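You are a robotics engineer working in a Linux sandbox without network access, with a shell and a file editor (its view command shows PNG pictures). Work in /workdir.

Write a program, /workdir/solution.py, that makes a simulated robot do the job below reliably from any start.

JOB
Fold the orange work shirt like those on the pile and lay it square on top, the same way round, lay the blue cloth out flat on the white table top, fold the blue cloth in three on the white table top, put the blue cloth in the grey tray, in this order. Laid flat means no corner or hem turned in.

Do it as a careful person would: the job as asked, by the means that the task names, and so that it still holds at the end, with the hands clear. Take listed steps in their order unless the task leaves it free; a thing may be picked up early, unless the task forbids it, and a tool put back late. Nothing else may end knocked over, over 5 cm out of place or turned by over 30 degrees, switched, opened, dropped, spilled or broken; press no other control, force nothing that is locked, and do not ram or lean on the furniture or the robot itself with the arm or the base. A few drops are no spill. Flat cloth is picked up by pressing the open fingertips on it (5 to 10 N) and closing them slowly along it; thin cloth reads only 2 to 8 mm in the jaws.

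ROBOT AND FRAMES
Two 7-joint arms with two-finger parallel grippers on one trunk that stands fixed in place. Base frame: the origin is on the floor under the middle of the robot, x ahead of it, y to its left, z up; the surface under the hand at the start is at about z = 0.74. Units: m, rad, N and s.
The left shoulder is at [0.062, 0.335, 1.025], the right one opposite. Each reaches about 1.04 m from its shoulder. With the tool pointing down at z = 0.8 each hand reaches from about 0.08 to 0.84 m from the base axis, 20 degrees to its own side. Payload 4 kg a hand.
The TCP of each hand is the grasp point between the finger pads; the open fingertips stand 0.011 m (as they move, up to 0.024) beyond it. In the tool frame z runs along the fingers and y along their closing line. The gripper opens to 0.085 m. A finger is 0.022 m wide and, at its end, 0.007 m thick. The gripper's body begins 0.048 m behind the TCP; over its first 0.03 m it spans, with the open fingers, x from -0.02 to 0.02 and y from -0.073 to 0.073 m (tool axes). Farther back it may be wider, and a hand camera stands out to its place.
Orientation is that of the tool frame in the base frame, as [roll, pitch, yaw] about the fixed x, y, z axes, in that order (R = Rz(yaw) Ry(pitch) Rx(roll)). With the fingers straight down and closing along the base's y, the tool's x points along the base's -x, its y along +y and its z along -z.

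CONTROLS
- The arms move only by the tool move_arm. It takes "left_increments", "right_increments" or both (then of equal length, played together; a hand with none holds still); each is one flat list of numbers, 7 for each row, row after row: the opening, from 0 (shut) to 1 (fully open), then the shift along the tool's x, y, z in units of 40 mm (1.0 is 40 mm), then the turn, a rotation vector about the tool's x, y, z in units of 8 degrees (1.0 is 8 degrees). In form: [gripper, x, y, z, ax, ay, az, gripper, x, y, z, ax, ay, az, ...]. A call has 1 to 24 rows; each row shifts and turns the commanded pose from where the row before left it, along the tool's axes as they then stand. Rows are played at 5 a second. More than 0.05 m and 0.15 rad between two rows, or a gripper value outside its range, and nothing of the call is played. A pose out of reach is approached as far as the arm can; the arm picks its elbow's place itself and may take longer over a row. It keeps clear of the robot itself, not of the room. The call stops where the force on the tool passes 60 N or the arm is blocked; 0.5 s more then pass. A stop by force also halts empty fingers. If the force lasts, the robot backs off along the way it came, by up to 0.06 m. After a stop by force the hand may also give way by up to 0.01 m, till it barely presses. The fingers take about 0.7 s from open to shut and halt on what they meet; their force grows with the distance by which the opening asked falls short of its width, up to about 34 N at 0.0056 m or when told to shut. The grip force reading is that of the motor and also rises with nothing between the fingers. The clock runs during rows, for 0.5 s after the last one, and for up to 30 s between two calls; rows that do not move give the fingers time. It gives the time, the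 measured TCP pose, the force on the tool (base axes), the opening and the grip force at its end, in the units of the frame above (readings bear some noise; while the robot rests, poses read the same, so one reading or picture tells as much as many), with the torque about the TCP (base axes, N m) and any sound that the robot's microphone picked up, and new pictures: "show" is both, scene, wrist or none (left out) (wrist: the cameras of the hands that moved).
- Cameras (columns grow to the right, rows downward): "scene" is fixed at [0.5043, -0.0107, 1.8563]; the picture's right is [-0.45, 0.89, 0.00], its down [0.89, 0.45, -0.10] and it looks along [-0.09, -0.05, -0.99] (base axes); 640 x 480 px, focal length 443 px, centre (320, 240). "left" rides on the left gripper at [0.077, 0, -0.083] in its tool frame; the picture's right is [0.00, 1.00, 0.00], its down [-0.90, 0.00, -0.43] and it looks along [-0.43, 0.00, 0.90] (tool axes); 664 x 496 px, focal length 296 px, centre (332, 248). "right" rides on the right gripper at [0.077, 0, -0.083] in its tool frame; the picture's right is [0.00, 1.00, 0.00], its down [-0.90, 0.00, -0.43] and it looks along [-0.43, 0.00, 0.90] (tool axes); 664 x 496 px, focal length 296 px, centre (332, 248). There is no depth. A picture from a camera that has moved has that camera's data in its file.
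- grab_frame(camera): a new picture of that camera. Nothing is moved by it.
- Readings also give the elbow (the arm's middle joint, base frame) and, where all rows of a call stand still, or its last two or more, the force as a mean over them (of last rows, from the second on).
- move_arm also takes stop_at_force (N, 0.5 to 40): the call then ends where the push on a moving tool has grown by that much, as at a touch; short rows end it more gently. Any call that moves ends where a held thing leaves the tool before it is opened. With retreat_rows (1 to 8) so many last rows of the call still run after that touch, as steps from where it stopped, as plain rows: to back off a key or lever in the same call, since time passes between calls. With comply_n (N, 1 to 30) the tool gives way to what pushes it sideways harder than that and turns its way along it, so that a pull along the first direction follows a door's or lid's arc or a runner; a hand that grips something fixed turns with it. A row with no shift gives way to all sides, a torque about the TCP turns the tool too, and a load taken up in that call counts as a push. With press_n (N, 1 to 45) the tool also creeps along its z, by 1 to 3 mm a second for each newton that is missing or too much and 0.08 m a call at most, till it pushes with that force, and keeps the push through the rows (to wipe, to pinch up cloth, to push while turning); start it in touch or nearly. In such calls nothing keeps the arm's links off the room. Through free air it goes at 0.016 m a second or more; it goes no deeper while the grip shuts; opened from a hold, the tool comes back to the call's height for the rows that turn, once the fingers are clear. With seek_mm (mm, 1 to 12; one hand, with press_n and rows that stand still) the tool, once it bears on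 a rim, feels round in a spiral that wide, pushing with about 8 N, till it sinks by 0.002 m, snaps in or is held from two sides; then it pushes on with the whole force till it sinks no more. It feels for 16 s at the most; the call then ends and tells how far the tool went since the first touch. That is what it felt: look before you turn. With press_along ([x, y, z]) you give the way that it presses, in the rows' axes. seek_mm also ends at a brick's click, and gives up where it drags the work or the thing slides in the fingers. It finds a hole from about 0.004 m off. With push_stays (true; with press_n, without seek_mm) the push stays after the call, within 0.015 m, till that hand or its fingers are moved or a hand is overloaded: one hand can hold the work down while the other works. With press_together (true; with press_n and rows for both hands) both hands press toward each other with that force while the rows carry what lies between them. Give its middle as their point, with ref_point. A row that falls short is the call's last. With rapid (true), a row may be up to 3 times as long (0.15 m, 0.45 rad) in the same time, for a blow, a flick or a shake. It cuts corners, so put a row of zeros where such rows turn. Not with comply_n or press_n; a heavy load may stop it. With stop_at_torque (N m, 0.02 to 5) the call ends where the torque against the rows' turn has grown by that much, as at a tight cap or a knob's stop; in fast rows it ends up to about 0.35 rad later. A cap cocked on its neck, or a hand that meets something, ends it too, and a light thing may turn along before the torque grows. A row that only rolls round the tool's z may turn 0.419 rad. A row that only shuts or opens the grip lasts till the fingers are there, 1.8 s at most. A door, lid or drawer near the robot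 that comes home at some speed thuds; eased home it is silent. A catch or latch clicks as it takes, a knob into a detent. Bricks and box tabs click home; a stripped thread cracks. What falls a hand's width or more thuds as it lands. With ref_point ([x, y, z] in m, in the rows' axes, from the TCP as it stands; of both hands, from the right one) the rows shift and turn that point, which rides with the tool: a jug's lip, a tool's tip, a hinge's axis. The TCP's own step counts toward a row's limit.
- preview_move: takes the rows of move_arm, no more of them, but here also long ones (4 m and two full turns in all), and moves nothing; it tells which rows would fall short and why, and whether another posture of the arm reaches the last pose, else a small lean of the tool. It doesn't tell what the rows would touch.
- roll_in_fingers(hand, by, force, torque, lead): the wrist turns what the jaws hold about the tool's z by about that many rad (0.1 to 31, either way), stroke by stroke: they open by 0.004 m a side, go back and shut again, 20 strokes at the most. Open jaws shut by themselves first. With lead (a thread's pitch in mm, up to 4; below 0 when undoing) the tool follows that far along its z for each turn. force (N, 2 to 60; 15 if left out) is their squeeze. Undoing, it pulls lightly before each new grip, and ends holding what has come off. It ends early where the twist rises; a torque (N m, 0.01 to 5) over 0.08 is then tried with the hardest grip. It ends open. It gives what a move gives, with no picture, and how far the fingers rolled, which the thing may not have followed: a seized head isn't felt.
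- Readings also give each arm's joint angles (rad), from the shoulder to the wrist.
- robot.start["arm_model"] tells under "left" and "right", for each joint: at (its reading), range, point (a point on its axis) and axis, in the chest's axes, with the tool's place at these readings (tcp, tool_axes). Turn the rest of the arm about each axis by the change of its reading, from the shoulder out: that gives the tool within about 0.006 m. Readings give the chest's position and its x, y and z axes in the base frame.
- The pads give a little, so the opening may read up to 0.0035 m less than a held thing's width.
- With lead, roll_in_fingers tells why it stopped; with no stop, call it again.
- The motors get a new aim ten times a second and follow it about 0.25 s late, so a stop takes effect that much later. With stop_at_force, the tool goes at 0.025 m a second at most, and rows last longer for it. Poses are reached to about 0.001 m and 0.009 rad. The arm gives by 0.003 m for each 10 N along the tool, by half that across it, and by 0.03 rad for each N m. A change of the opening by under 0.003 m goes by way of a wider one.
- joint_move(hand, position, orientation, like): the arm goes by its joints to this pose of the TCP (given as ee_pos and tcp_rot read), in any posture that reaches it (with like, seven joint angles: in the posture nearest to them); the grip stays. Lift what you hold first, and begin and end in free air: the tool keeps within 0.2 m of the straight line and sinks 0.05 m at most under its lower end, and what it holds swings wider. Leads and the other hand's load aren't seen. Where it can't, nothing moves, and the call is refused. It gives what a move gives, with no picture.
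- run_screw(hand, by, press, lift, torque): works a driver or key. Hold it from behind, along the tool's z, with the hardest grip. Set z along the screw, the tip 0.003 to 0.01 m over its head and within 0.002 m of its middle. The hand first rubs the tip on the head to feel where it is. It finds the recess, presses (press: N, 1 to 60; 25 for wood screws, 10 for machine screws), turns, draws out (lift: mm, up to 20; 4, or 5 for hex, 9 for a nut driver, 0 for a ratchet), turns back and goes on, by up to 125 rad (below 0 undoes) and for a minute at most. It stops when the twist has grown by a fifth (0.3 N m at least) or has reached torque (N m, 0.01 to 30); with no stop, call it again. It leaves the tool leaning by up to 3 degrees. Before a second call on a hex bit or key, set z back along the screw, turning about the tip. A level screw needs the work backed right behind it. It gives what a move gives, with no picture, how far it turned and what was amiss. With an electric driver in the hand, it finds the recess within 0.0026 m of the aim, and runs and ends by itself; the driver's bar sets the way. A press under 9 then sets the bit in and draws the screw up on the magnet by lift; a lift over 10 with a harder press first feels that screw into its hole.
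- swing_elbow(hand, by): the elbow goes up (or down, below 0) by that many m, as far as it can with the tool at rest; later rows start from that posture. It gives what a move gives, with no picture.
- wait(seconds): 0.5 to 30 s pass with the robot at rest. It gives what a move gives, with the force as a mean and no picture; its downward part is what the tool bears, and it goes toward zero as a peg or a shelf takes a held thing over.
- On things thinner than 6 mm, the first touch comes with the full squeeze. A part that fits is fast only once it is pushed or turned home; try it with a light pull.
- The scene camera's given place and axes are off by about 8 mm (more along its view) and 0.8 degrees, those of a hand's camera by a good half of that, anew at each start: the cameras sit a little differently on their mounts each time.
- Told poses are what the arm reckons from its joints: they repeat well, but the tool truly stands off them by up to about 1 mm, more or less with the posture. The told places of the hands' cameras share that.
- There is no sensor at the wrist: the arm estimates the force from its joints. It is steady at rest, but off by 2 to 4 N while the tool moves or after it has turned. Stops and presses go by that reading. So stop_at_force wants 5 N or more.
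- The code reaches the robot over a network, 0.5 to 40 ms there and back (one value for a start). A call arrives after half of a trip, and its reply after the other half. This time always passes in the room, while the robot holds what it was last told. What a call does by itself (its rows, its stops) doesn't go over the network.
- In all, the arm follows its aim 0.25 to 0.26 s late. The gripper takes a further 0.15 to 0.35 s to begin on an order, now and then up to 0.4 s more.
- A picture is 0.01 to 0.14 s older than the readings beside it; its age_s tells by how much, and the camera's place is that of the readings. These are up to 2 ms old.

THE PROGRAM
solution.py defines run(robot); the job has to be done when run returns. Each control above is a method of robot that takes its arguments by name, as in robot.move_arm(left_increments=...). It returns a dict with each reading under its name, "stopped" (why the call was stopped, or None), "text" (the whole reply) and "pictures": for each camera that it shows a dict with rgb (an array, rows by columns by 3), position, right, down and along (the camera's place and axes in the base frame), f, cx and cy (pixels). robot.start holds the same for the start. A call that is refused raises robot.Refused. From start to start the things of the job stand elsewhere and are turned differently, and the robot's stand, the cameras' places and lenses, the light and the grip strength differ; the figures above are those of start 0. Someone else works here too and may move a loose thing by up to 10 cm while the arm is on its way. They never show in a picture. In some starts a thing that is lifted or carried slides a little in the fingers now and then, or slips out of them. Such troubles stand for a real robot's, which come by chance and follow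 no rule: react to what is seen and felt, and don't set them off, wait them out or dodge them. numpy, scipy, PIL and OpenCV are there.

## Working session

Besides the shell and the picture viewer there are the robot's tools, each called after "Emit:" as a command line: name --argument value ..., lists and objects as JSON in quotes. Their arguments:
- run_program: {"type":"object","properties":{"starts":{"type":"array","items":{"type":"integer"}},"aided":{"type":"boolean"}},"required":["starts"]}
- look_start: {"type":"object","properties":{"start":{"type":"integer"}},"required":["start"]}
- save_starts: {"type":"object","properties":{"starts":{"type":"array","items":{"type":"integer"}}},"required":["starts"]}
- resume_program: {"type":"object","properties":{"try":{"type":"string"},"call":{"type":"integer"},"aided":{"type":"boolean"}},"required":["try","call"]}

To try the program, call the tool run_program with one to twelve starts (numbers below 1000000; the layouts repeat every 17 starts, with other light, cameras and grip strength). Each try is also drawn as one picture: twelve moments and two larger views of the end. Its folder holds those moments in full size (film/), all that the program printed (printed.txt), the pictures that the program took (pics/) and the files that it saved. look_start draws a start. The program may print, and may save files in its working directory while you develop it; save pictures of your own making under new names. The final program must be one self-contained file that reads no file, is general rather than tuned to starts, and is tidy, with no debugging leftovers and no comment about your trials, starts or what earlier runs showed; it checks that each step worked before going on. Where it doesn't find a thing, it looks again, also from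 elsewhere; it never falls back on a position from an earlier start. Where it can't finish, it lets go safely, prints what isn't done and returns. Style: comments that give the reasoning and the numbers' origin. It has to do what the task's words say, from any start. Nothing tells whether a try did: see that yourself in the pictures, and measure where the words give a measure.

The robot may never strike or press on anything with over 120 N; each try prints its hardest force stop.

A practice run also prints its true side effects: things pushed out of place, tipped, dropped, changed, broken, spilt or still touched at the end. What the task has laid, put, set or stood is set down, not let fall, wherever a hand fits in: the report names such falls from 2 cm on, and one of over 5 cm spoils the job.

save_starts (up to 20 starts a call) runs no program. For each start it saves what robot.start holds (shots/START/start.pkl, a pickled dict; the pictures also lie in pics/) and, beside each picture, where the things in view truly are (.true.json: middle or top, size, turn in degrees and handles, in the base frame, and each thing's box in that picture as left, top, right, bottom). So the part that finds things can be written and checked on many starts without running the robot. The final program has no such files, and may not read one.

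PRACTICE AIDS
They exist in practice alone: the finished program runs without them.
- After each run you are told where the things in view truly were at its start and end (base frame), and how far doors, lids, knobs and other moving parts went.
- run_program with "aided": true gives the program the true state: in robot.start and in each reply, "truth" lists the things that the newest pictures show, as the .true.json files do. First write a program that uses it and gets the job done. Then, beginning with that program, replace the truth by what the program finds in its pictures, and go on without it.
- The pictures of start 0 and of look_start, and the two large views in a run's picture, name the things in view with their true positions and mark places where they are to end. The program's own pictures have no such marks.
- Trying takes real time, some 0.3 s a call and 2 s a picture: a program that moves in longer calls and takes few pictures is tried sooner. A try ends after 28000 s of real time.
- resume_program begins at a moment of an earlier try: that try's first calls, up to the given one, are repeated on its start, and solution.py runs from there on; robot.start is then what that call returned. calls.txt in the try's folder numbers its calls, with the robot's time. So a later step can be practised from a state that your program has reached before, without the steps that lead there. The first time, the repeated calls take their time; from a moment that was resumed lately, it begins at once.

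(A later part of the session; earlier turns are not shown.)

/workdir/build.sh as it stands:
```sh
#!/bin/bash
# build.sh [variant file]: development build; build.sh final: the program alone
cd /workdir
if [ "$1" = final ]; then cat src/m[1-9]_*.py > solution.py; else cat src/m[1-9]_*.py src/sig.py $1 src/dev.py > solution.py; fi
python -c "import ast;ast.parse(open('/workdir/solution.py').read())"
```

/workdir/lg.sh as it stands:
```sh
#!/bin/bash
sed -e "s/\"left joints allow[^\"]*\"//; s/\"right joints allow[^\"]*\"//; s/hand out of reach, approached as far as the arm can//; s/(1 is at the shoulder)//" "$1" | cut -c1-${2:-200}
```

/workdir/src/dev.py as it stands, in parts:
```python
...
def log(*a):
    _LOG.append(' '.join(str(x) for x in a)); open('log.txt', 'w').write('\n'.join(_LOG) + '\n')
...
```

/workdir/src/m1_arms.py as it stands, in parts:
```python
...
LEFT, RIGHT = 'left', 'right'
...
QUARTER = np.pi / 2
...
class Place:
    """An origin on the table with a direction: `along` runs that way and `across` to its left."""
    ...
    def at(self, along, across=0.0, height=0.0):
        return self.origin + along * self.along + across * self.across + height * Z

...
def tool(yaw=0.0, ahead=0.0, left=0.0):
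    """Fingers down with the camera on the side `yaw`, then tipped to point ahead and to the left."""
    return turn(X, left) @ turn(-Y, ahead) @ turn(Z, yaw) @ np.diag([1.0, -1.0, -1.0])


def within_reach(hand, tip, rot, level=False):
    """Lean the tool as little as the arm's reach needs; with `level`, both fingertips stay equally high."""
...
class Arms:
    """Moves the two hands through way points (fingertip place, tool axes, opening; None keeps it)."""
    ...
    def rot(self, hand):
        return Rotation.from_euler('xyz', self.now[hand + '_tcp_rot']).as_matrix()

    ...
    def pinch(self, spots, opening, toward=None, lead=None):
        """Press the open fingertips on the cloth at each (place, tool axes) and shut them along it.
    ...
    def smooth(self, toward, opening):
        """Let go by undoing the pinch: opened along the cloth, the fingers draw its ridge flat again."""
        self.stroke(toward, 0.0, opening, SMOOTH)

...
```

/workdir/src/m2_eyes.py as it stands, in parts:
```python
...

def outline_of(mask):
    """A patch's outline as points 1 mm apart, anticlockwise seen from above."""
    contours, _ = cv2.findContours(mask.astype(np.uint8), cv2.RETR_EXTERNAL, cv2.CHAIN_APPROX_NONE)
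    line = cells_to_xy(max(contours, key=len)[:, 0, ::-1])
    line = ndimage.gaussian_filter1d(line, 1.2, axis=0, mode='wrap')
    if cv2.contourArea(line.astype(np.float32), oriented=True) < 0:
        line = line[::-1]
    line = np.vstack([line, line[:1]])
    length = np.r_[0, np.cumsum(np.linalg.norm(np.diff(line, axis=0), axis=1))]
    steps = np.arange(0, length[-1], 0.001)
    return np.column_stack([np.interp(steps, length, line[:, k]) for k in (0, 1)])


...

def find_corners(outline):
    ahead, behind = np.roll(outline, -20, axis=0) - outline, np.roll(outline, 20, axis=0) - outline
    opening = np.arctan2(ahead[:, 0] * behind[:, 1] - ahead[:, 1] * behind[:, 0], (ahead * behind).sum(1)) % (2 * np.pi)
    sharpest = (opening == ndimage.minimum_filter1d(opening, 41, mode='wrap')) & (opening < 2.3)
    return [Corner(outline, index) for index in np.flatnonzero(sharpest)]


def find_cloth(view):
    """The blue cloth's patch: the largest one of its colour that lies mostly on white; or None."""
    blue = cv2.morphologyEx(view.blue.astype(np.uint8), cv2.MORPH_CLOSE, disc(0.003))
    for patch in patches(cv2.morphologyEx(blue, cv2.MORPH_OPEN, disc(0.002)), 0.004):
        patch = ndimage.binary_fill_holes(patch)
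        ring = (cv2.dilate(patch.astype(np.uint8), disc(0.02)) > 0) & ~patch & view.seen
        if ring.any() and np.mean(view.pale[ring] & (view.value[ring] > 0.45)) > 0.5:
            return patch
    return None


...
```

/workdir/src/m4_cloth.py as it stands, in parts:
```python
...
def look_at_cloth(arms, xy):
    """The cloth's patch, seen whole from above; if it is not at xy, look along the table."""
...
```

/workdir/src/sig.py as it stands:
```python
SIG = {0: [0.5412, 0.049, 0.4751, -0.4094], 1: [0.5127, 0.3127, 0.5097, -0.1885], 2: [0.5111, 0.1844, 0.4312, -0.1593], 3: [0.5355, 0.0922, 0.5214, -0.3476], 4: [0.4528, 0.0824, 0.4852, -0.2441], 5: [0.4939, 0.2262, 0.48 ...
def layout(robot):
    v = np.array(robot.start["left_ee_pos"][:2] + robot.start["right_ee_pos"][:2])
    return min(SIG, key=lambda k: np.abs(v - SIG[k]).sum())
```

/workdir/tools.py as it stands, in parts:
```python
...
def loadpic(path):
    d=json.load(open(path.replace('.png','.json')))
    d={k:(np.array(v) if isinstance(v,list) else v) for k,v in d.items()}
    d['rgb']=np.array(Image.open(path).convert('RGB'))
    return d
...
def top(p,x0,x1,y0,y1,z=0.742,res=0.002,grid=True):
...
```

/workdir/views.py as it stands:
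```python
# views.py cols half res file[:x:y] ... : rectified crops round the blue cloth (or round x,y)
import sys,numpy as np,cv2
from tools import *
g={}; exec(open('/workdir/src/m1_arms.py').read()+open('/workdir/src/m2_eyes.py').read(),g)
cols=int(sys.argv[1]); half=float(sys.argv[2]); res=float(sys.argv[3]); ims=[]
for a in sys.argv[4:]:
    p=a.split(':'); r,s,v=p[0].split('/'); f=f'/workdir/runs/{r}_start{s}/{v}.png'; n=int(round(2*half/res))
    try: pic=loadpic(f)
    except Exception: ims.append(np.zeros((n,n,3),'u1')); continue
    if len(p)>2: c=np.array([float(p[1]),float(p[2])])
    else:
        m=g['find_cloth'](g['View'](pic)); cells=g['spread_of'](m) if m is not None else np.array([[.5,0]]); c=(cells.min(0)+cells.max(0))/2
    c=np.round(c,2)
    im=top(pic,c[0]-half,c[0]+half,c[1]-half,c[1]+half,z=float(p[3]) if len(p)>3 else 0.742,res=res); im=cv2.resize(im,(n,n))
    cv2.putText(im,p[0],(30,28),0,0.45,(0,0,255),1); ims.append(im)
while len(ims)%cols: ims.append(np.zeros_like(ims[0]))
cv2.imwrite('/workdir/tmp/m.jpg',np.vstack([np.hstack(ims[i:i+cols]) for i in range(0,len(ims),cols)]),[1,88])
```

```bash
cd /workdir && for s in 0 1 10 2; do echo "== $s"; ./lg.sh runs/021_start$s/log.txt 210; done
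```

```text
== 0
  stroke 0.60>0.00 r[0.619, -0.319, 0.744] gap 5.3 13.6s
  v01 l CLOTH own[[0.337,0.132,0.742],[0.384,0.055,0.741],[0.396,-0.066,0.741],[0.552,0.037,0.741]] top0.794 open0.43 tray[0.561,0.265]2.0
[49s c9] find_tray ((.)) -> (P(0.556,0.269,1.0),0.191)
  v02 l CLOTH own[[0.337,0.132,0.742],[0.384,0.055,0.741],[0.396,-0.066,0.741],[0.552,0.037,0.741]] top0.794 open0.43 tray[0.561,0.265]2.0
[52s c11] flat_square (.) -> None
[67s c16] wipe r [[0.52, 0.04], [0.6, -0.0], [0.6, -0.1], [0.53, -0.16], [0.45, -0.23], [0.43, -0.24]]
  v03 r CLOTH own[[0.661,-0.187,0.741],[0.562,0.055,0.741],[0.323,-0.037,0.741],[0.414,-0.278,0.741]] top0.746 open0.99 tray[0.561,0.265]2.0
[71s c18] flat_square (.) -> P(0.486,-0.111,20.5)
[71s c18] extent (.,P(0.486,-0.111,20.5)) -> ([-0.13, -0.13],[0.129, 0.13])
  stroke 0.42>0.00 l[0.48, -0.016, 0.743] gap 2.4 r[0.546, -0.189, 0.743] gap 0.0 3.3s
  stroke 0.00>0.42 l[0.494, -0.009, 0.741] gap 36.1 r[0.561, -0.185, 0.742] gap 36.3 3.4s
real 220
== 1
  stroke 0.60>0.00 r[0.62, -0.119, 0.744] gap 6.5 9.8s
  v01 l CLOTH own[[0.337,0.332,0.742],[0.384,0.255,0.741],[0.396,0.134,0.741],[0.492,0.234,0.787]] top0.794 open0.39 tray[0.58,0.33]-90.0
[40s c9] find_tray ((.)) -> (P(0.574,0.332,90.0),0.244)
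  v02 l CLOTH own[[0.337,0.332,0.742],[0.384,0.255,0.741],[0.396,0.134,0.741],[0.492,0.234,0.787]] top0.794 open0.39 tray[0.58,0.33]-90.0
[42s c11] flat_square (.) -> None
[56s c15] wipe r [[0.41, 0.16], [0.39, 0.07], [0.45, -0.01], [0.51, -0.09], [0.58, -0.16], [0.61, -0.2]]
  v03 r CLOTH own[[0.369,0.038,0.741],[0.461,-0.04,0.741],[0.634,-0.219,0.741],[0.63,0.045,0.742]] top0.776 open0.74 tray[0.58,0.33]-90.0
[61s c17] flat_square (.) -> None
[76s c21] wipe r [[0.61, 0.03], [0.7, 0.07], [0.77, 0.0], [0.74, -0.09], [0.69, -0.17], [0.63, -0.25], [0.58, -0.31]]
  v04 r CLOTH own[[0.727,-0.123,0.741],[0.485,-0.021,0.741],[0.391,-0.264,0.741],[0.601,-0.319,0.741]] top0.768 open0.87 tray[0.58,0.33]-90.0
[79s c23] flat_square (.) -> None
[86s c26] wipe r [[0.7, -0.12], [0.8, -0.1]]
  v05 r CLOTH own[[0.822,-0.103,0.741],[0.584,0.014,0.741],[0.46,-0.212,0.741],[0.687,-0.326,0.741]] top0.75 open0.98 tray[0.58,0.33]-90.0
[89s c28] flat_square (.) -> P(0.639,-0.151,-27.7)
[99s c32] wipe l [[0.59, -0.0], [0.57, 0.09]]
  v06 r CLOTH own[[0.791,-0.03,0.741],[0.568,0.111,0.741],[0.42,-0.109,0.741],[0.645,-0.247,0.741]] top0.746 open1.0 tray[0.58,0.33]-90.0
[102s c34] flat_square (.) -> P(0.604,-0.064,-31.7)
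[109s c37] wipe r [[0.64, -0.22], [0.68, -0.31]]
  v07 r CLOTH own[[0.803,-0.097,0.741],[0.565,0.012,0.741],[0.447,-0.225,0.741],[0.69,-0.334,0.741]] top0.746 open1.0 tray[0.58,0.33]-90.0
[112s c39] flat_square (.) -> P(0.625,-0.156,-24.7)
[128s c43] wipe r [[0.78, -0.1], [0.85, -0.03], [0.82, 0.06], [0.73, 0.07], [0.63, 0.05], [0.53, 0.04], [0.43, 0.02], [0.33, -0.0]]
  v08 r CLOTH own[[0.336,0.021,0.741],[0.355,-0.159,0.741],[0.62,-0.16,0.741],[0.545,0.086,0.741]] top0.77 open0.8 tray[0.58,0.33]-90.0
[132s c45] flat_square (.) -> None
  stroke 0.42>0.00 r[0.385, -0.129, 0.743] gap 1.6 5.1s
  stroke 0.00>0.42 r[0.41, -0.169, 0.744] gap 36.0 3.7s
[155s c51] lift_and_trail ([0.386, -0.129, 0.74],[-0.764, -0.645, 0.0],0.368,[0.409, -0.17, 0.74]) -> None
  v09 r CLOTH own[[0.516,-0.063,0.741],[0.375,-0.161,0.741],[0.575,-0.04,0.741],[0.637,0.058,0.742]] top0.773 open0.57 tray[0.58,0.33]-90.0
[158s c53] flat_square (.) -> None
[173s c57] wipe r [[0.62, -0.08], [0.7, -0.14], [0.71, -0.24], [0.63, -0.28], [0.53, -0.25], [0.44, -0.21], [0.35, -0.17], [0.32, -0.17]]
  v10 r CLOTH own[[0.603,-0.226,0.741],[0.534,-0.015,0.741],[0.365,-0.212,0.741],[0.353,-0.308,0.742]] top0.761 open0.76 tray[0.58,0.33]-90.0
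  v11 r CLOTH own[[0.603,-0.226,0.741],[0.534,-0.015,0.741],[0.365,-0.212,0.741],[0.353,-0.308,0.742]] top0.761 open0.76 tray[0.58,0.33]-90.0
[178s c61] flat_square (.) -> None
[186s c64] wipe r [[0.58, -0.21], [0.66, -0.26], [0.71, -0.28]]
  v12 r CLOTH own[[0.728,-0.305,0.741],[0.683,-0.083,0.741],[0.469,-0.236,0.741],[0.468,-0.349,0.742]] top0.759 open0.79 tray[0.58,0.33]-90.0
[189s c66] flat_square (.) -> None
[203s c70] wipe r [[0.45, -0.19], [0.37, -0.14], [0.36, -0.04], [0.44, 0.01], [0.54, -0.02], [0.63, -0.05], [0.68, -0.07]]
real 387
== 10
  stroke 0.60>0.00 r[0.623, -0.22, 0.744] gap 5.1 10.1s
  v01 l CLOTH own[[0.287,0.232,0.742],[0.334,0.155,0.741],[0.346,0.034,0.741],[0.442,0.134,0.787]] top0.794 open0.39 tray[0.53,0.23]-90.0
[40s c9] find_tray ((.)) -> (P(0.533,0.228,90.0),0.205)
  v02 l CLOTH own[[0.287,0.232,0.742],[0.334,0.155,0.741],[0.346,0.034,0.741],[0.442,0.134,0.787]] top0.794 open0.39 tray[0.53,0.23]-90.0
[43s c11] flat_square (.) -> None
[57s c16] wipe r [[0.37, 0.05], [0.31, -0.03], [0.34, -0.12], [0.43, -0.17], [0.52, -0.21], [0.61, -0.25]]
  v03 r CLOTH own[[0.298,-0.101,0.741],[0.409,-0.15,0.741],[0.626,-0.268,0.741],[0.545,-0.019,0.742]] top0.769 open0.75 tray[0.53,0.23]-90.0
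[61s c18] flat_square (.) -> None
[75s c22] wipe r [[0.53, -0.04], [0.6, 0.02], [0.69, -0.01], [0.69, -0.11], [0.66, -0.21], [0.63, -0.3], [0.6, -0.39]]
  v04 r CLOTH own[[0.745,-0.205,0.743],[0.511,-0.085,0.741],[0.398,-0.319,0.741],[0.589,-0.415,0.741]] top0.763 open0.93 tray[0.53,0.23]-90.0
[78s c24] flat_square (.) -> P(0.569,-0.253,-25.6)
[93s c28] wipe r [[0.72, -0.21], [0.8, -0.15], [0.78, -0.06], [0.69, -0.03], [0.59, -0.03], [0.49, -0.04], [0.39, -0.04], [0.29, -0.05]]
  v05 r CLOTH own[[0.282,-0.037,0.741],[0.349,-0.229,0.741],[0.609,-0.202,0.741],[0.532,0.042,0.742]] top0.762 open0.9 tray[0.53,0.23]-90.0
  v06 r CLOTH own[[0.282,-0.037,0.741],[0.349,-0.229,0.741],[0.609,-0.202,0.741],[0.532,0.042,0.742]] top0.762 open0.9 tray[0.53,0.23]-90.0
[99s c32] flat_square (.) -> None
  stroke 0.42>0.00 r[0.37, -0.194, 0.743] gap 2.6 8.5s
  stroke 0.00>0.42 r[0.38, -0.28, 0.741] gap 36.5 4.5s
[125s c38] lift_and_trail ([0.37, -0.195, 0.74],[-0.631, -0.776, 0.0],0.368,[0.377, -0.279, 0.74]) -> None
  v07 r CLOTH own[[0.479,-0.131,0.742],[0.353,-0.316,0.742],[0.468,-0.151,0.741],[0.6,-0.089,0.743]] top0.774 open0.54 tray[0.53,0.23]-90.0
[128s c40] flat_square (.) -> None
[135s c43] wipe r [[0.58, -0.1], [0.65, -0.03]]
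  v08 r CLOTH own[[0.525,-0.052,0.742],[0.426,-0.273,0.742],[0.527,-0.092,0.741],[0.669,-0.019,0.742]] top0.773 open0.59 tray[0.53,0.23]-90.0
[138s c45] flat_square (.) -> None
[151s c49] wipe r [[0.49, -0.05], [0.4, -0.01], [0.33, -0.08], [0.36, -0.17], [0.42, -0.25], [0.48, -0.33], [0.5, -0.35]]
  v09 r CLOTH own[[0.454,-0.337,0.751],[0.654,-0.257,0.742],[0.493,-0.054,0.741],[0.339,-0.265,0.741]] top0.784 open0.76 tray[0.53,0.23]-90.0
[156s c51] flat_square (.) -> None
[163s c54] wipe r [[0.63, -0.24], [0.72, -0.29], [0.8, -0.35]]
  v10 r CLOTH own[[0.572,-0.438,0.741],[0.818,-0.364,0.742],[0.743,-0.11,0.741],[0.496,-0.19,0.741]] top0.75 open1.0 tray[0.53,0.23]-90.0
  v11 r CLOTH own[[0.572,-0.438,0.741],[0.818,-0.364,0.742],[0.743,-0.11,0.741],[0.496,-0.19,0.741]] top0.75 open1.0 tray[0.53,0.23]-90.0
[170s c58] flat_square (.) -> P(0.652,-0.270,17.4)
[184s c62] wipe r [[0.73, -0.13], [0.73, -0.03], [0.65, 0.02], [0.57, -0.04], [0.51, -0.12], [0.46, -0.2], [0.4, -0.28], [0.38, -0.3]]
  v12 r CLOTH own[[0.708,-0.173,0.741],[0.474,-0.067,0.742],[0.368,-0.309,0.741],[0.572,-0.396,0.741]] top0.763 open0.91 tray[0.53,0.23]-90.0
[188s c64] flat_square (.) -> P(0.533,-0.235,-23.8)
  stroke 0.42>0.00 r[0.409, -0.263, 0.742] gap 0.0 3.9s
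  stroke 0.00>0.42 r[0.409, -0.263, 0.741] gap 35.8 4.3s
  v13 r CLOTH own[[0.695,-0.169,0.741],[0.456,-0.076,0.742],[0.368,-0.308,0.741],[0.576,-0.398,0.741]] top0.766 open0.9 tray[0.53,0.23]-90.0
[206s c72] flat_square (.) -> None
  stroke 0.42>0.00 r[0.4, -0.29, 0.742] gap 0.0 3.9s
  stroke 0.00>0.42 r[0.4, -0.29, 0.742] gap 35.8 3.7s
real 405
== 2
  stroke 0.60>0.00 r[0.622, -0.217, 0.744] gap 6.1 10.9s
  v01 l CLOTH own[[0.287,0.232,0.742],[0.334,0.155,0.741],[0.346,0.034,0.741],[0.502,0.137,0.741]] top0.794 open0.43
[41s c9] find_tray ((.)) -> (P(0.597,0.440,6.0),0.148)
  v02 l CLOTH own[[0.287,0.232,0.742],[0.334,0.155,0.741],[0.346,0.034,0.741],[0.502,0.137,0.741]] top0.794 open0.43
[44s c11] flat_square (.) -> None
[55s c15] wipe l [[0.48, 0.14], [0.56, 0.09], [0.56, -0.0], [0.49, -0.07], [0.41, -0.13], [0.35, -0.18]]
  v03 r CLOTH own[[0.596,-0.139,0.741],[0.521,0.112,0.741],[0.274,0.041,0.741],[0.339,-0.203,0.741]] top0.756 open0.98 tray[0.591,0.444]-172.0
  v04 r CLOTH own[[0.596,-0.139,0.741],[0.521,0.112,0.741],[0.274,0.041,0.741],[0.339,-0.203,0.741]] top0.756 open0.98 tray[0.591,0.444]-172.0
[61s c19] flat_square (.) -> P(0.435,-0.046,15.5)
[61s c19] extent (.,P(0.435,-0.046,15.5)) -> ([-0.127, -0.127],[0.128, 0.128])
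  stroke 0.42>0.00 l[0.439, 0.048, 0.742] gap 2.0 r[0.488, -0.124, 0.742] gap 1.7 3.3s
[74s c23] fold_over (P(0.435,-0.046,15.5),[-0.127, -0.127],[0.128, 0.128]) -> None
  v05 r CLOTH own[[0.45,-0.187,0.741],[0.365,0.059,0.741],[0.286,0.059,0.741],[0.335,-0.203,0.741]] top0.762 open0.43 tray[0.591,0.444]-172.0
[79s c25] extent (.,P(0.435,-0.046,15.5)) -> ([-0.142, -0.134],[-0.027, 0.135])
  v06 l CLOTH own[[0.45,-0.187,0.741],[0.365,0.059,0.741],[0.286,0.059,0.741],[0.335,-0.203,0.741]] top0.762 open0.43 tray[0.591,0.444]-172.0
[81s c27] find_tray ((.)) -> (P(0.597,0.440,6.0),0.157)
  stroke 0.55>0.00 l[0.334, 0.004, 0.744] gap 7.2 3.7s
  stroke 0.55>0.00 r[0.373, -0.14, 0.752] gap 4.1 3.7s
  holds [3.5, 3.5]
  v07 l CLOTH own[[0.502,0.383,0.798],[0.694,0.414,0.831],[0.683,0.471,0.821],[0.5,0.47,0.79]] top0.858 open0.28 tray[0.591,0.444]-172.0
  stroke 0.00>0.55 l[0.693, 0.451, 0.745] gap 47.3 3.7s
  stroke 0.00>0.55 r[0.502, 0.43, 0.753] gap 48.1 3.7s
[108s c35] put_in_tray (P(0.354,-0.068,105.5),0.135,P(0.597,0.440,6.0)) -> None
  v08 l CLOTH own[[0.47,0.36,0.745],[0.711,0.407,0.745],[0.72,0.483,0.745],[0.462,0.477,0.745]] top0.77 open0.42 tray[0.591,0.444]-172.0
  v09 l CLOTH own[[0.47,0.36,0.745],[0.711,0.407,0.745],[0.72,0.483,0.745],[0.462,0.477,0.745]] top0.77 open0.42 tray[0.591,0.444]-172.0
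  v10 l CLOTH own[[0.47,0.36,0.745],[0.711,0.407,0.745],[0.72,0.483,0.745],[0.462,0.477,0.745]] top0.77 open0.42 tray[0.591,0.444]-172.0
  v11 r CLOTH own[[0.47,0.36,0.745],[0.711,0.407,0.745],[0.72,0.483,0.745],[0.462,0.477,0.745]] top0.77 open0.42 tray[0.591,0.444]-172.0
  v12 l CLOTH own[[0.47,0.36,0.745],[0.711,0.407,0.745],[0.72,0.483,0.745],[0.462,0.477,0.745]] top0.77 open0.42 tray[0.591,0.444]-172.0
  v13 r CLOTH own[[0.47,0.36,0.745],[0.711,0.407,0.745],[0.72,0.483,0.745],[0.462,0.477,0.745]] top0.77 open0.42 tray[0.591,0.444]-172.0
real 322
```

```bash
cd /workdir && python views.py 4 0.22 0.0012 021/0/v02 021/0/v03 021/2/v04 021/2/v05 021/2/v08:0.59:0.44 021/1/v02 021/1/v03 021/1/v04 021/1/v05 021/10/v03 021/10/v04 021/10/v12
```

```text
(no output)
```

View /workdir/tmp/m.jpg

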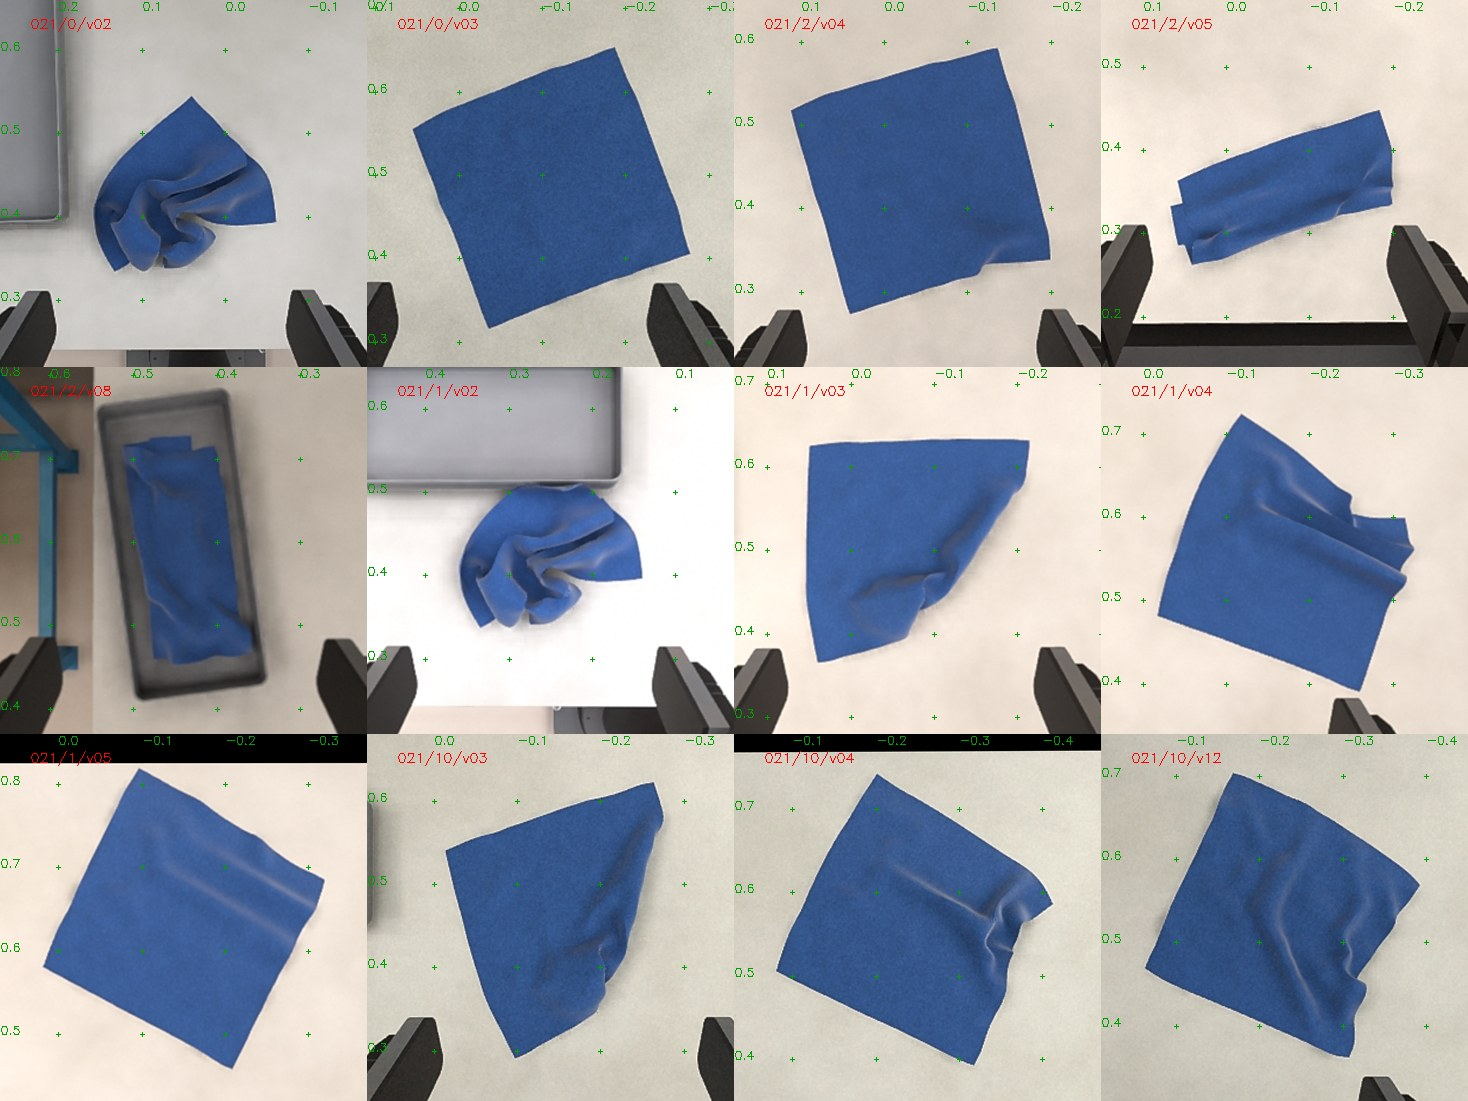

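```bash
cd /workdir && cat > src/x5.py <<'EOF'
def experiment(robot):
    arms = Arms(robot); _A['cloth'] = True
    place = Place((0.486, -0.111), np.radians(20.5))
    def grip(hand, along, across):
        tip = place.at(along, across)
        return tip, within_reach(hand, tip, tool(place.yaw + (QUARTER if hand == LEFT else -QUARTER)), level=True)
    global PRESS
    for opening, force, drift in [(0.42, 8, 1), (0.42, 8, 0), (0.42, 10, 1), (0.42, 6, 1), (0.55, 8, 1), (0.55, 8, 0), (0.42, 8, -1), (0.3, 8, 0), (0.42, 8, 1)]:
        PRESS = force
        log('try', opening, force, drift)
        toward = dict.fromkeys((LEFT, RIGHT), -drift * place.along)
        arms.pinch({LEFT: grip(LEFT, 0.03, 0.095), RIGHT: grip(RIGHT, 0.03, -0.085)}, opening, toward)
        log('   F', [np.round(arms.now[h + '_wrist_force'], 1).tolist() for h in (LEFT, RIGHT)], [round(arms.tip(h)[2], 4) for h in (LEFT, RIGHT)], [np.round(arms.rot(h)[2, :2], 3).tolist() for h in (LEFT, RIGHT)])
        arms.smooth(toward, opening)
    look_at_cloth(arms, place.origin)
EOF
./build.sh src/x5.py
```

```text
(no output)
```

Emit:
resume_program --try "021_start0" --call 18 --aided true

```text
start 0: the program ran to its end; ended at 177 s after 29 calls; force stops 0; side effects: none; picture: runs/022_start0/film.png
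truly, at the start (base frame, m): orange work shirt middle [0.645, -0.35, 0.742], its own corners (two of the hem, then the upper outer ends) [[0.278, -0.101, 0.742], [0.278, -0.599, 0.742], [0.827, -0.712, 0.741], [0.827, 0.012, 0.741]], the middle of its top edge [0.959, -0.35, 0.742], 100% lying open; blue cloth middle [0.419, 0.057, 0.753], its own corners [[0.337, 0.132, 0.742], [0.384, 0.055, 0.741], [0.396, -0.066, 0.741], [0.552, 0.037, 0.741]], 43% lying open; white table top top [0.63, -0.35, 0.74], turned -90.0 degrees; wash tray top [0.561, 0.265, 0.744], turned 2.0 degrees; grey tray middle [0.561, 0.265, 0.757], turned 2.0 degrees
truly, at the end (base frame, m): orange work shirt middle [0.778, -0.871, 0.767], its own corners (two of the hem, then the upper outer ends) [[0.675, -0.744, 0.751], [0.678, -0.796, 0.741], [0.756, -0.736, 0.743], [0.756, -0.708, 0.745]], the middle of its top edge [0.87, -0.772, 0.766], 20% lying open; blue cloth middle [0.492, -0.108, 0.742], its own corners [[0.613, -0.222, 0.741], [0.587, 0.037, 0.741], [0.339, -0.004, 0.741], [0.407, -0.26, 0.741]], 89% lying open; white table top top [0.63, -0.35, 0.74], turned -90.0 degrees; wash tray top [0.561, 0.265, 0.744], turned 2.0 degrees; grey tray middle [0.561, 0.265, 0.757], turned 2.0 degrees
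```

```bash
cd /workdir && d=$(ls -d runs/* | tail -1); echo $d; ./lg.sh $d/log.txt
```

```text
runs/022_start0
try 0.42 8 1
  stroke 0.42>0.00 l[0.468, -0.02, 0.742] gap 2.0 r[0.53, -0.185, 0.743] gap 2.0 3.4s
   F [[5.1, -0.1, 7.4], [3.1, 1.0, 7.1]] [np.float64(0.7424), np.float64(0.7427)] [[-0.005, 0.006], [-0.005, -0.011]]
  stroke 0.00>0.42 l[0.48, -0.014, 0.741] gap 35.6 r[0.545, -0.18, 0.741] gap 36.3 3.3s
try 0.42 8 0
  stroke 0.42>0.00 l[0.483, -0.011, 0.743] gap 2.9 r[0.545, -0.18, 0.743] gap 2.4 9.6s
   F [[4.5, -1.1, 7.6], [1.6, 0.0, 7.6]] [np.float64(0.7428), np.float64(0.7426)] [[-0.002, 0.009], [-0.003, -0.002]]
  stroke 0.00>0.42 l[0.482, -0.011, 0.742] gap 35.2 r[0.544, -0.18, 0.741] gap 36.1 3.5s
try 0.42 10 1
  stroke 0.42>0.00 l[0.467, -0.018, 0.743] gap 2.9 r[0.53, -0.184, 0.742] gap 2.0 3.4s
   F [[5.7, 0.8, 8.8], [4.1, -0.2, 8.8]] [np.float64(0.7425), np.float64(0.7424)] [[0.0, 0.002], [0.0, -0.002]]
  stroke 0.00>0.42 l[0.48, -0.012, 0.742] gap 36.1 r[0.543, -0.18, 0.741] gap 36.3 3.3s
try 0.42 6 1
  stroke 0.42>0.00 l[0.467, -0.017, 0.743] gap 2.4 r[0.529, -0.185, 0.743] gap 2.4 3.3s
   F [[5.3, 0.5, 5.6], [3.5, -1.0, 5.8]] [np.float64(0.7425), np.float64(0.7428)] [[0.004, 0.002], [0.002, -0.008]]
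  stroke 0.00>0.42 l[0.482, -0.011, 0.742] gap 35.6 r[0.544, -0.18, 0.741] gap 36.1 3.3s
try 0.55 8 1
  stroke 0.55>0.00 l[0.463, -0.019, 0.743] gap 7.3 r[0.524, -0.188, 0.743] gap 2.9 3.7s
   F [[5.5, -0.2, 8.8], [3.9, 0.6, 6.7]] [np.float64(0.7429), np.float64(0.7434)] [[-0.004, 0.005], [0.003, -0.006]]
  stroke 0.00>0.55 l[0.481, -0.011, 0.74] gap 47.3 r[0.545, -0.18, 0.74] gap 47.5 3.7s
try 0.55 8 0
  stroke 0.55>0.00 l[0.482, -0.011, 0.743] gap 3.3 r[0.545, -0.18, 0.743] gap 4.0 10.6s
   F [[1.3, -1.0, 8.3], [2.5, 0.4, 7.8]] [np.float64(0.7425), np.float64(0.7432)] [[-0.002, -0.002], [0.002, -0.004]]
  stroke 0.00>0.55 l[0.481, -0.011, 0.74] gap 47.5 r[0.544, -0.18, 0.74] gap 46.9 3.9s
try 0.42 8 -1
  stroke 0.42>0.00 l[0.497, -0.007, 0.743] gap 2.4 r[0.56, -0.174, 0.743] gap 2.9 3.4s
   F [[-0.8, -2.7, 7.1], [-2.7, -3.4, 9.4]] [np.float64(0.7426), np.float64(0.7434)] [[0.0, -0.007], [0.002, 0.001]]
  stroke 0.00>0.42 l[0.483, -0.01, 0.742] gap 35.6 r[0.545, -0.18, 0.742] gap 36.1 3.3s
try 0.3 8 0
  stroke 0.30>0.00 l[0.478, -0.013, 0.743] gap 7.3 r[0.542, -0.179, 0.744] gap 6.8 9.6s
   F [[0.6, -0.3, 7.8], [0.2, -1.3, 8.8]] [np.float64(0.743), np.float64(0.7443)] [[0.0, -0.004], [-0.004, 0.004]]
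  stroke 0.00>0.30 l[0.478, -0.013, 0.742] gap 25.5 r[0.542, -0.181, 0.743] gap 25.3 3.3s
try 0.42 8 1
  stroke 0.42>0.00 l[0.467, -0.017, 0.743] gap 2.9 r[0.53, -0.185, 0.743] gap 2.0 3.4s
   F [[4.6, -0.5, 6.1], [4.3, -1.5, 9.0]] [np.float64(0.7426), np.float64(0.743)] [[0.003, 0.007], [0.002, -0.009]]
  stroke 0.00>0.42 l[0.48, -0.013, 0.741] gap 36.1 r[0.544, -0.18, 0.742] gap 36.1 3.3s
  v01 r CLOTH own[[0.613,-0.222,0.741],[0.587,0.037,0.741],[0.339,-0.004,0.741],[0.407,-0.26,0.741]] top0.759 open0.89 tray[0.561,0.265]2.0
real 240
```

```bash
cd /workdir && cat > t_flat.py <<'EOF'
import glob,re,sys
from tools import *
g={}; exec(open('src/m1_arms.py').read()+open('src/m2_eyes.py').read(),g)
rows=[]
for lg in sorted(glob.glob('runs/0*/log.txt')):
    if int(lg[5:8])<int(sys.argv[1]): continue
    for m in re.finditer(r'(v\d\d) . CLOTH own(\S+) top(\S+) open(\S+)',open(lg).read()):
        if float(m[4])<0.86: continue
        pic=loadpic(lg.replace('log.txt',m[1]+'.png')); v=g['View'](pic); p=g['find_cloth'](v)
        if p is None: continue
        o=g['outline_of'](p); cs=[c for c in g['find_corners'](o) if c.doubt<3]
        mid,size,ang=cv2.minAreaRect(o.astype('f4'))
        inner=cv2.erode(p.astype('u1'),g['disc'](0.006))>0
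        fine=cv2.GaussianBlur(v.value,(0,0),1.5); w=inner.astype('f4')
        broad=cv2.GaussianBlur(v.value*w,(0,0),10)/(cv2.GaussianBlur(w,(0,0),10)+1e-6)
        dev=np.abs(fine/broad-1)[inner]
        box=cv2.boxPoints((mid,size,ang)); gap=max(np.linalg.norm(o-b,axis=1).min() for b in box)
        hull=cv2.convexHull(o.astype('f4')); dent=max(cv2.pointPolygonTest(hull,(float(q[0]),float(q[1])),True) for q in o[::3])
        rows.append((float(m[4]),float(m[3]),lg[5:-8],m[1],len(cs),p.sum()*g['CELL']**2/.26**2,min(size),max(size),p.sum()*g['CELL']**2/size[0]/size[1],gap,dent,np.mean(dev>0.08),np.percentile(dev,99.5)))
for r in sorted(rows): print('%.2f %.3f %-12s %s c%d area %.3f size %.3f %.3f fill %.3f gap %.3f dent %.3f ridge %.3f %.2f'%r)
EOF
python t_flat.py 10
```

```text
0.86 0.757 011_start2   v16 c4 area 0.880 size 0.244 0.262 fill 0.928 gap 0.025 dent 0.009 ridge 0.008 0.09
0.87 0.768 021_start1   v04 c4 area 0.878 size 0.258 0.272 fill 0.844 gap 0.050 dent 0.027 ridge 0.109 0.19
0.88 0.767 013_start3   v06 c2 area 0.874 size 0.260 0.263 fill 0.865 gap 0.054 dent 0.017 ridge 0.023 0.12
0.89 0.759 022_start0   v01 c4 area 0.911 size 0.251 0.266 fill 0.922 gap 0.022 dent 0.011 ridge 0.004 0.08
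0.90 0.758 013_start2   v06 c4 area 0.913 size 0.260 0.261 fill 0.907 gap 0.037 dent 0.009 ridge 0.024 0.13
0.90 0.762 013_start2   v04 c4 area 0.908 size 0.257 0.261 fill 0.917 gap 0.026 dent 0.016 ridge 0.007 0.09
0.90 0.762 021_start10  v05 c4 area 0.942 size 0.262 0.271 fill 0.897 gap 0.052 dent 0.015 ridge 0.044 0.14
0.90 0.762 021_start10  v06 c4 area 0.936 size 0.262 0.269 fill 0.898 gap 0.053 dent 0.015 ridge 0.094 0.17
0.90 0.766 021_start10  v13 c4 area 0.933 size 0.256 0.265 fill 0.930 gap 0.027 dent 0.017 ridge 0.160 0.20
0.91 0.753 011_start2   v14 c3 area 0.916 size 0.247 0.264 fill 0.953 gap 0.019 dent 0.015 ridge 0.000 0.06
0.91 0.759 013_start3   v05 c3 area 0.898 size 0.262 0.263 fill 0.880 gap 0.050 dent 0.008 ridge 0.034 0.12
0.91 0.761 013_start3   v04 c3 area 0.916 size 0.260 0.263 fill 0.905 gap 0.047 dent 0.011 ridge 0.002 0.07
0.91 0.762 013_start2   v05 c4 area 0.914 size 0.258 0.260 fill 0.918 gap 0.027 dent 0.011 ridge 0.007 0.08
0.91 0.763 021_start10  v12 c4 area 0.947 size 0.262 0.267 fill 0.916 gap 0.034 dent 0.027 ridge 0.149 0.22
0.93 0.763 021_start10  v04 c4 area 0.956 size 0.264 0.267 fill 0.915 gap 0.039 dent 0.021 ridge 0.098 0.26
0.94 0.757 013_start1   v05 c4 area 0.976 size 0.262 0.264 fill 0.953 gap 0.020 dent 0.009 ridge 0.027 0.12
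0.97 0.751 013_start3   v03 c3 area 0.966 size 0.263 0.263 fill 0.945 gap 0.036 dent 0.003 ridge 0.000 0.06
0.97 0.751 015_start3   v01 c3 area 0.964 size 0.262 0.263 fill 0.946 gap 0.037 dent 0.003 ridge 0.000 0.05
0.98 0.750 021_start1   v05 c4 area 1.002 size 0.266 0.267 fill 0.953 gap 0.018 dent 0.004 ridge 0.025 0.12
0.98 0.753 015_start3   v02 c3 area 0.975 size 0.261 0.262 fill 0.963 gap 0.033 dent 0.003 ridge 0.004 0.08
0.98 0.756 021_start2   v03 c4 area 0.975 size 0.260 0.262 fill 0.969 gap 0.010 dent 0.015 ridge 0.009 0.09
0.98 0.756 021_start2   v04 c4 area 0.977 size 0.260 0.262 fill 0.969 gap 0.010 dent 0.014 ridge 0.004 0.07
0.98 0.757 013_start0   v03 c4 area 0.997 size 0.265 0.266 fill 0.955 gap 0.016 dent 0.008 ridge 0.005 0.08
0.98 0.757 017_start0   v01 c4 area 0.998 size 0.266 0.266 fill 0.955 gap 0.017 dent 0.008 ridge 0.000 0.06
0.98 0.757 018_start0   v01 c4 area 1.000 size 0.265 0.266 fill 0.958 gap 0.016 dent 0.008 ridge 0.000 0.06
0.99 0.746 021_start0   v03 c4 area 1.013 size 0.264 0.265 fill 0.980 gap 0.011 dent 0.003 ridge 0.000 0.04
1.00 0.745 019_start3   v02 c4 area 0.988 size 0.261 0.263 fill 0.972 gap 0.012 dent 0.004 ridge 0.000 0.04
1.00 0.746 021_start1   v06 c4 area 1.032 size 0.266 0.271 fill 0.969 gap 0.012 dent 0.003 ridge 0.000 0.04
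1.00 0.746 021_start1   v07 c4 area 1.035 size 0.267 0.270 fill 0.971 gap 0.010 dent 0.003 ridge 0.000 0.04
1.00 0.750 021_start10  v10 c4 area 0.958 size 0.265 0.267 fill 0.918 gap 0.054 dent 0.006 ridge 0.004 0.08
1.00 0.750 021_start10  v11 c4 area 1.038 size 0.266 0.267 fill 0.988 gap 0.008 dent 0.004 ridge 0.000 0.05/workdir/t_flat.py:16: RuntimeWarning: divide by zero encountered in divide
  dev=np.abs(fine/broad-1)[inner]
/workdir/t_flat.py:16: RuntimeWarning: invalid value encountered in divide
  dev=np.abs(fine/broad-1)[inner]
```

```bash
cd /workdir && python - <<'EOF'
from tools import *
g={}; exec(open('src/m1_arms.py').read()+open('src/m2_eyes.py').read(),g)
p=loadpic('runs/021_start2/v07.png'); t,s=g['find_tray']([p]); print(t.origin,np.degrees(t.yaw),s)
a=cv2.imread('runs/021_start2/v07.png'); b=cv2.imread('runs/021_start2/v08.png')
cv2.imwrite('tmp/m.jpg',np.hstack([a,b]),[1,85])
EOF
```

```text
[0.592 0.426 0.74 ] 2.0 0.0729309469461441
```

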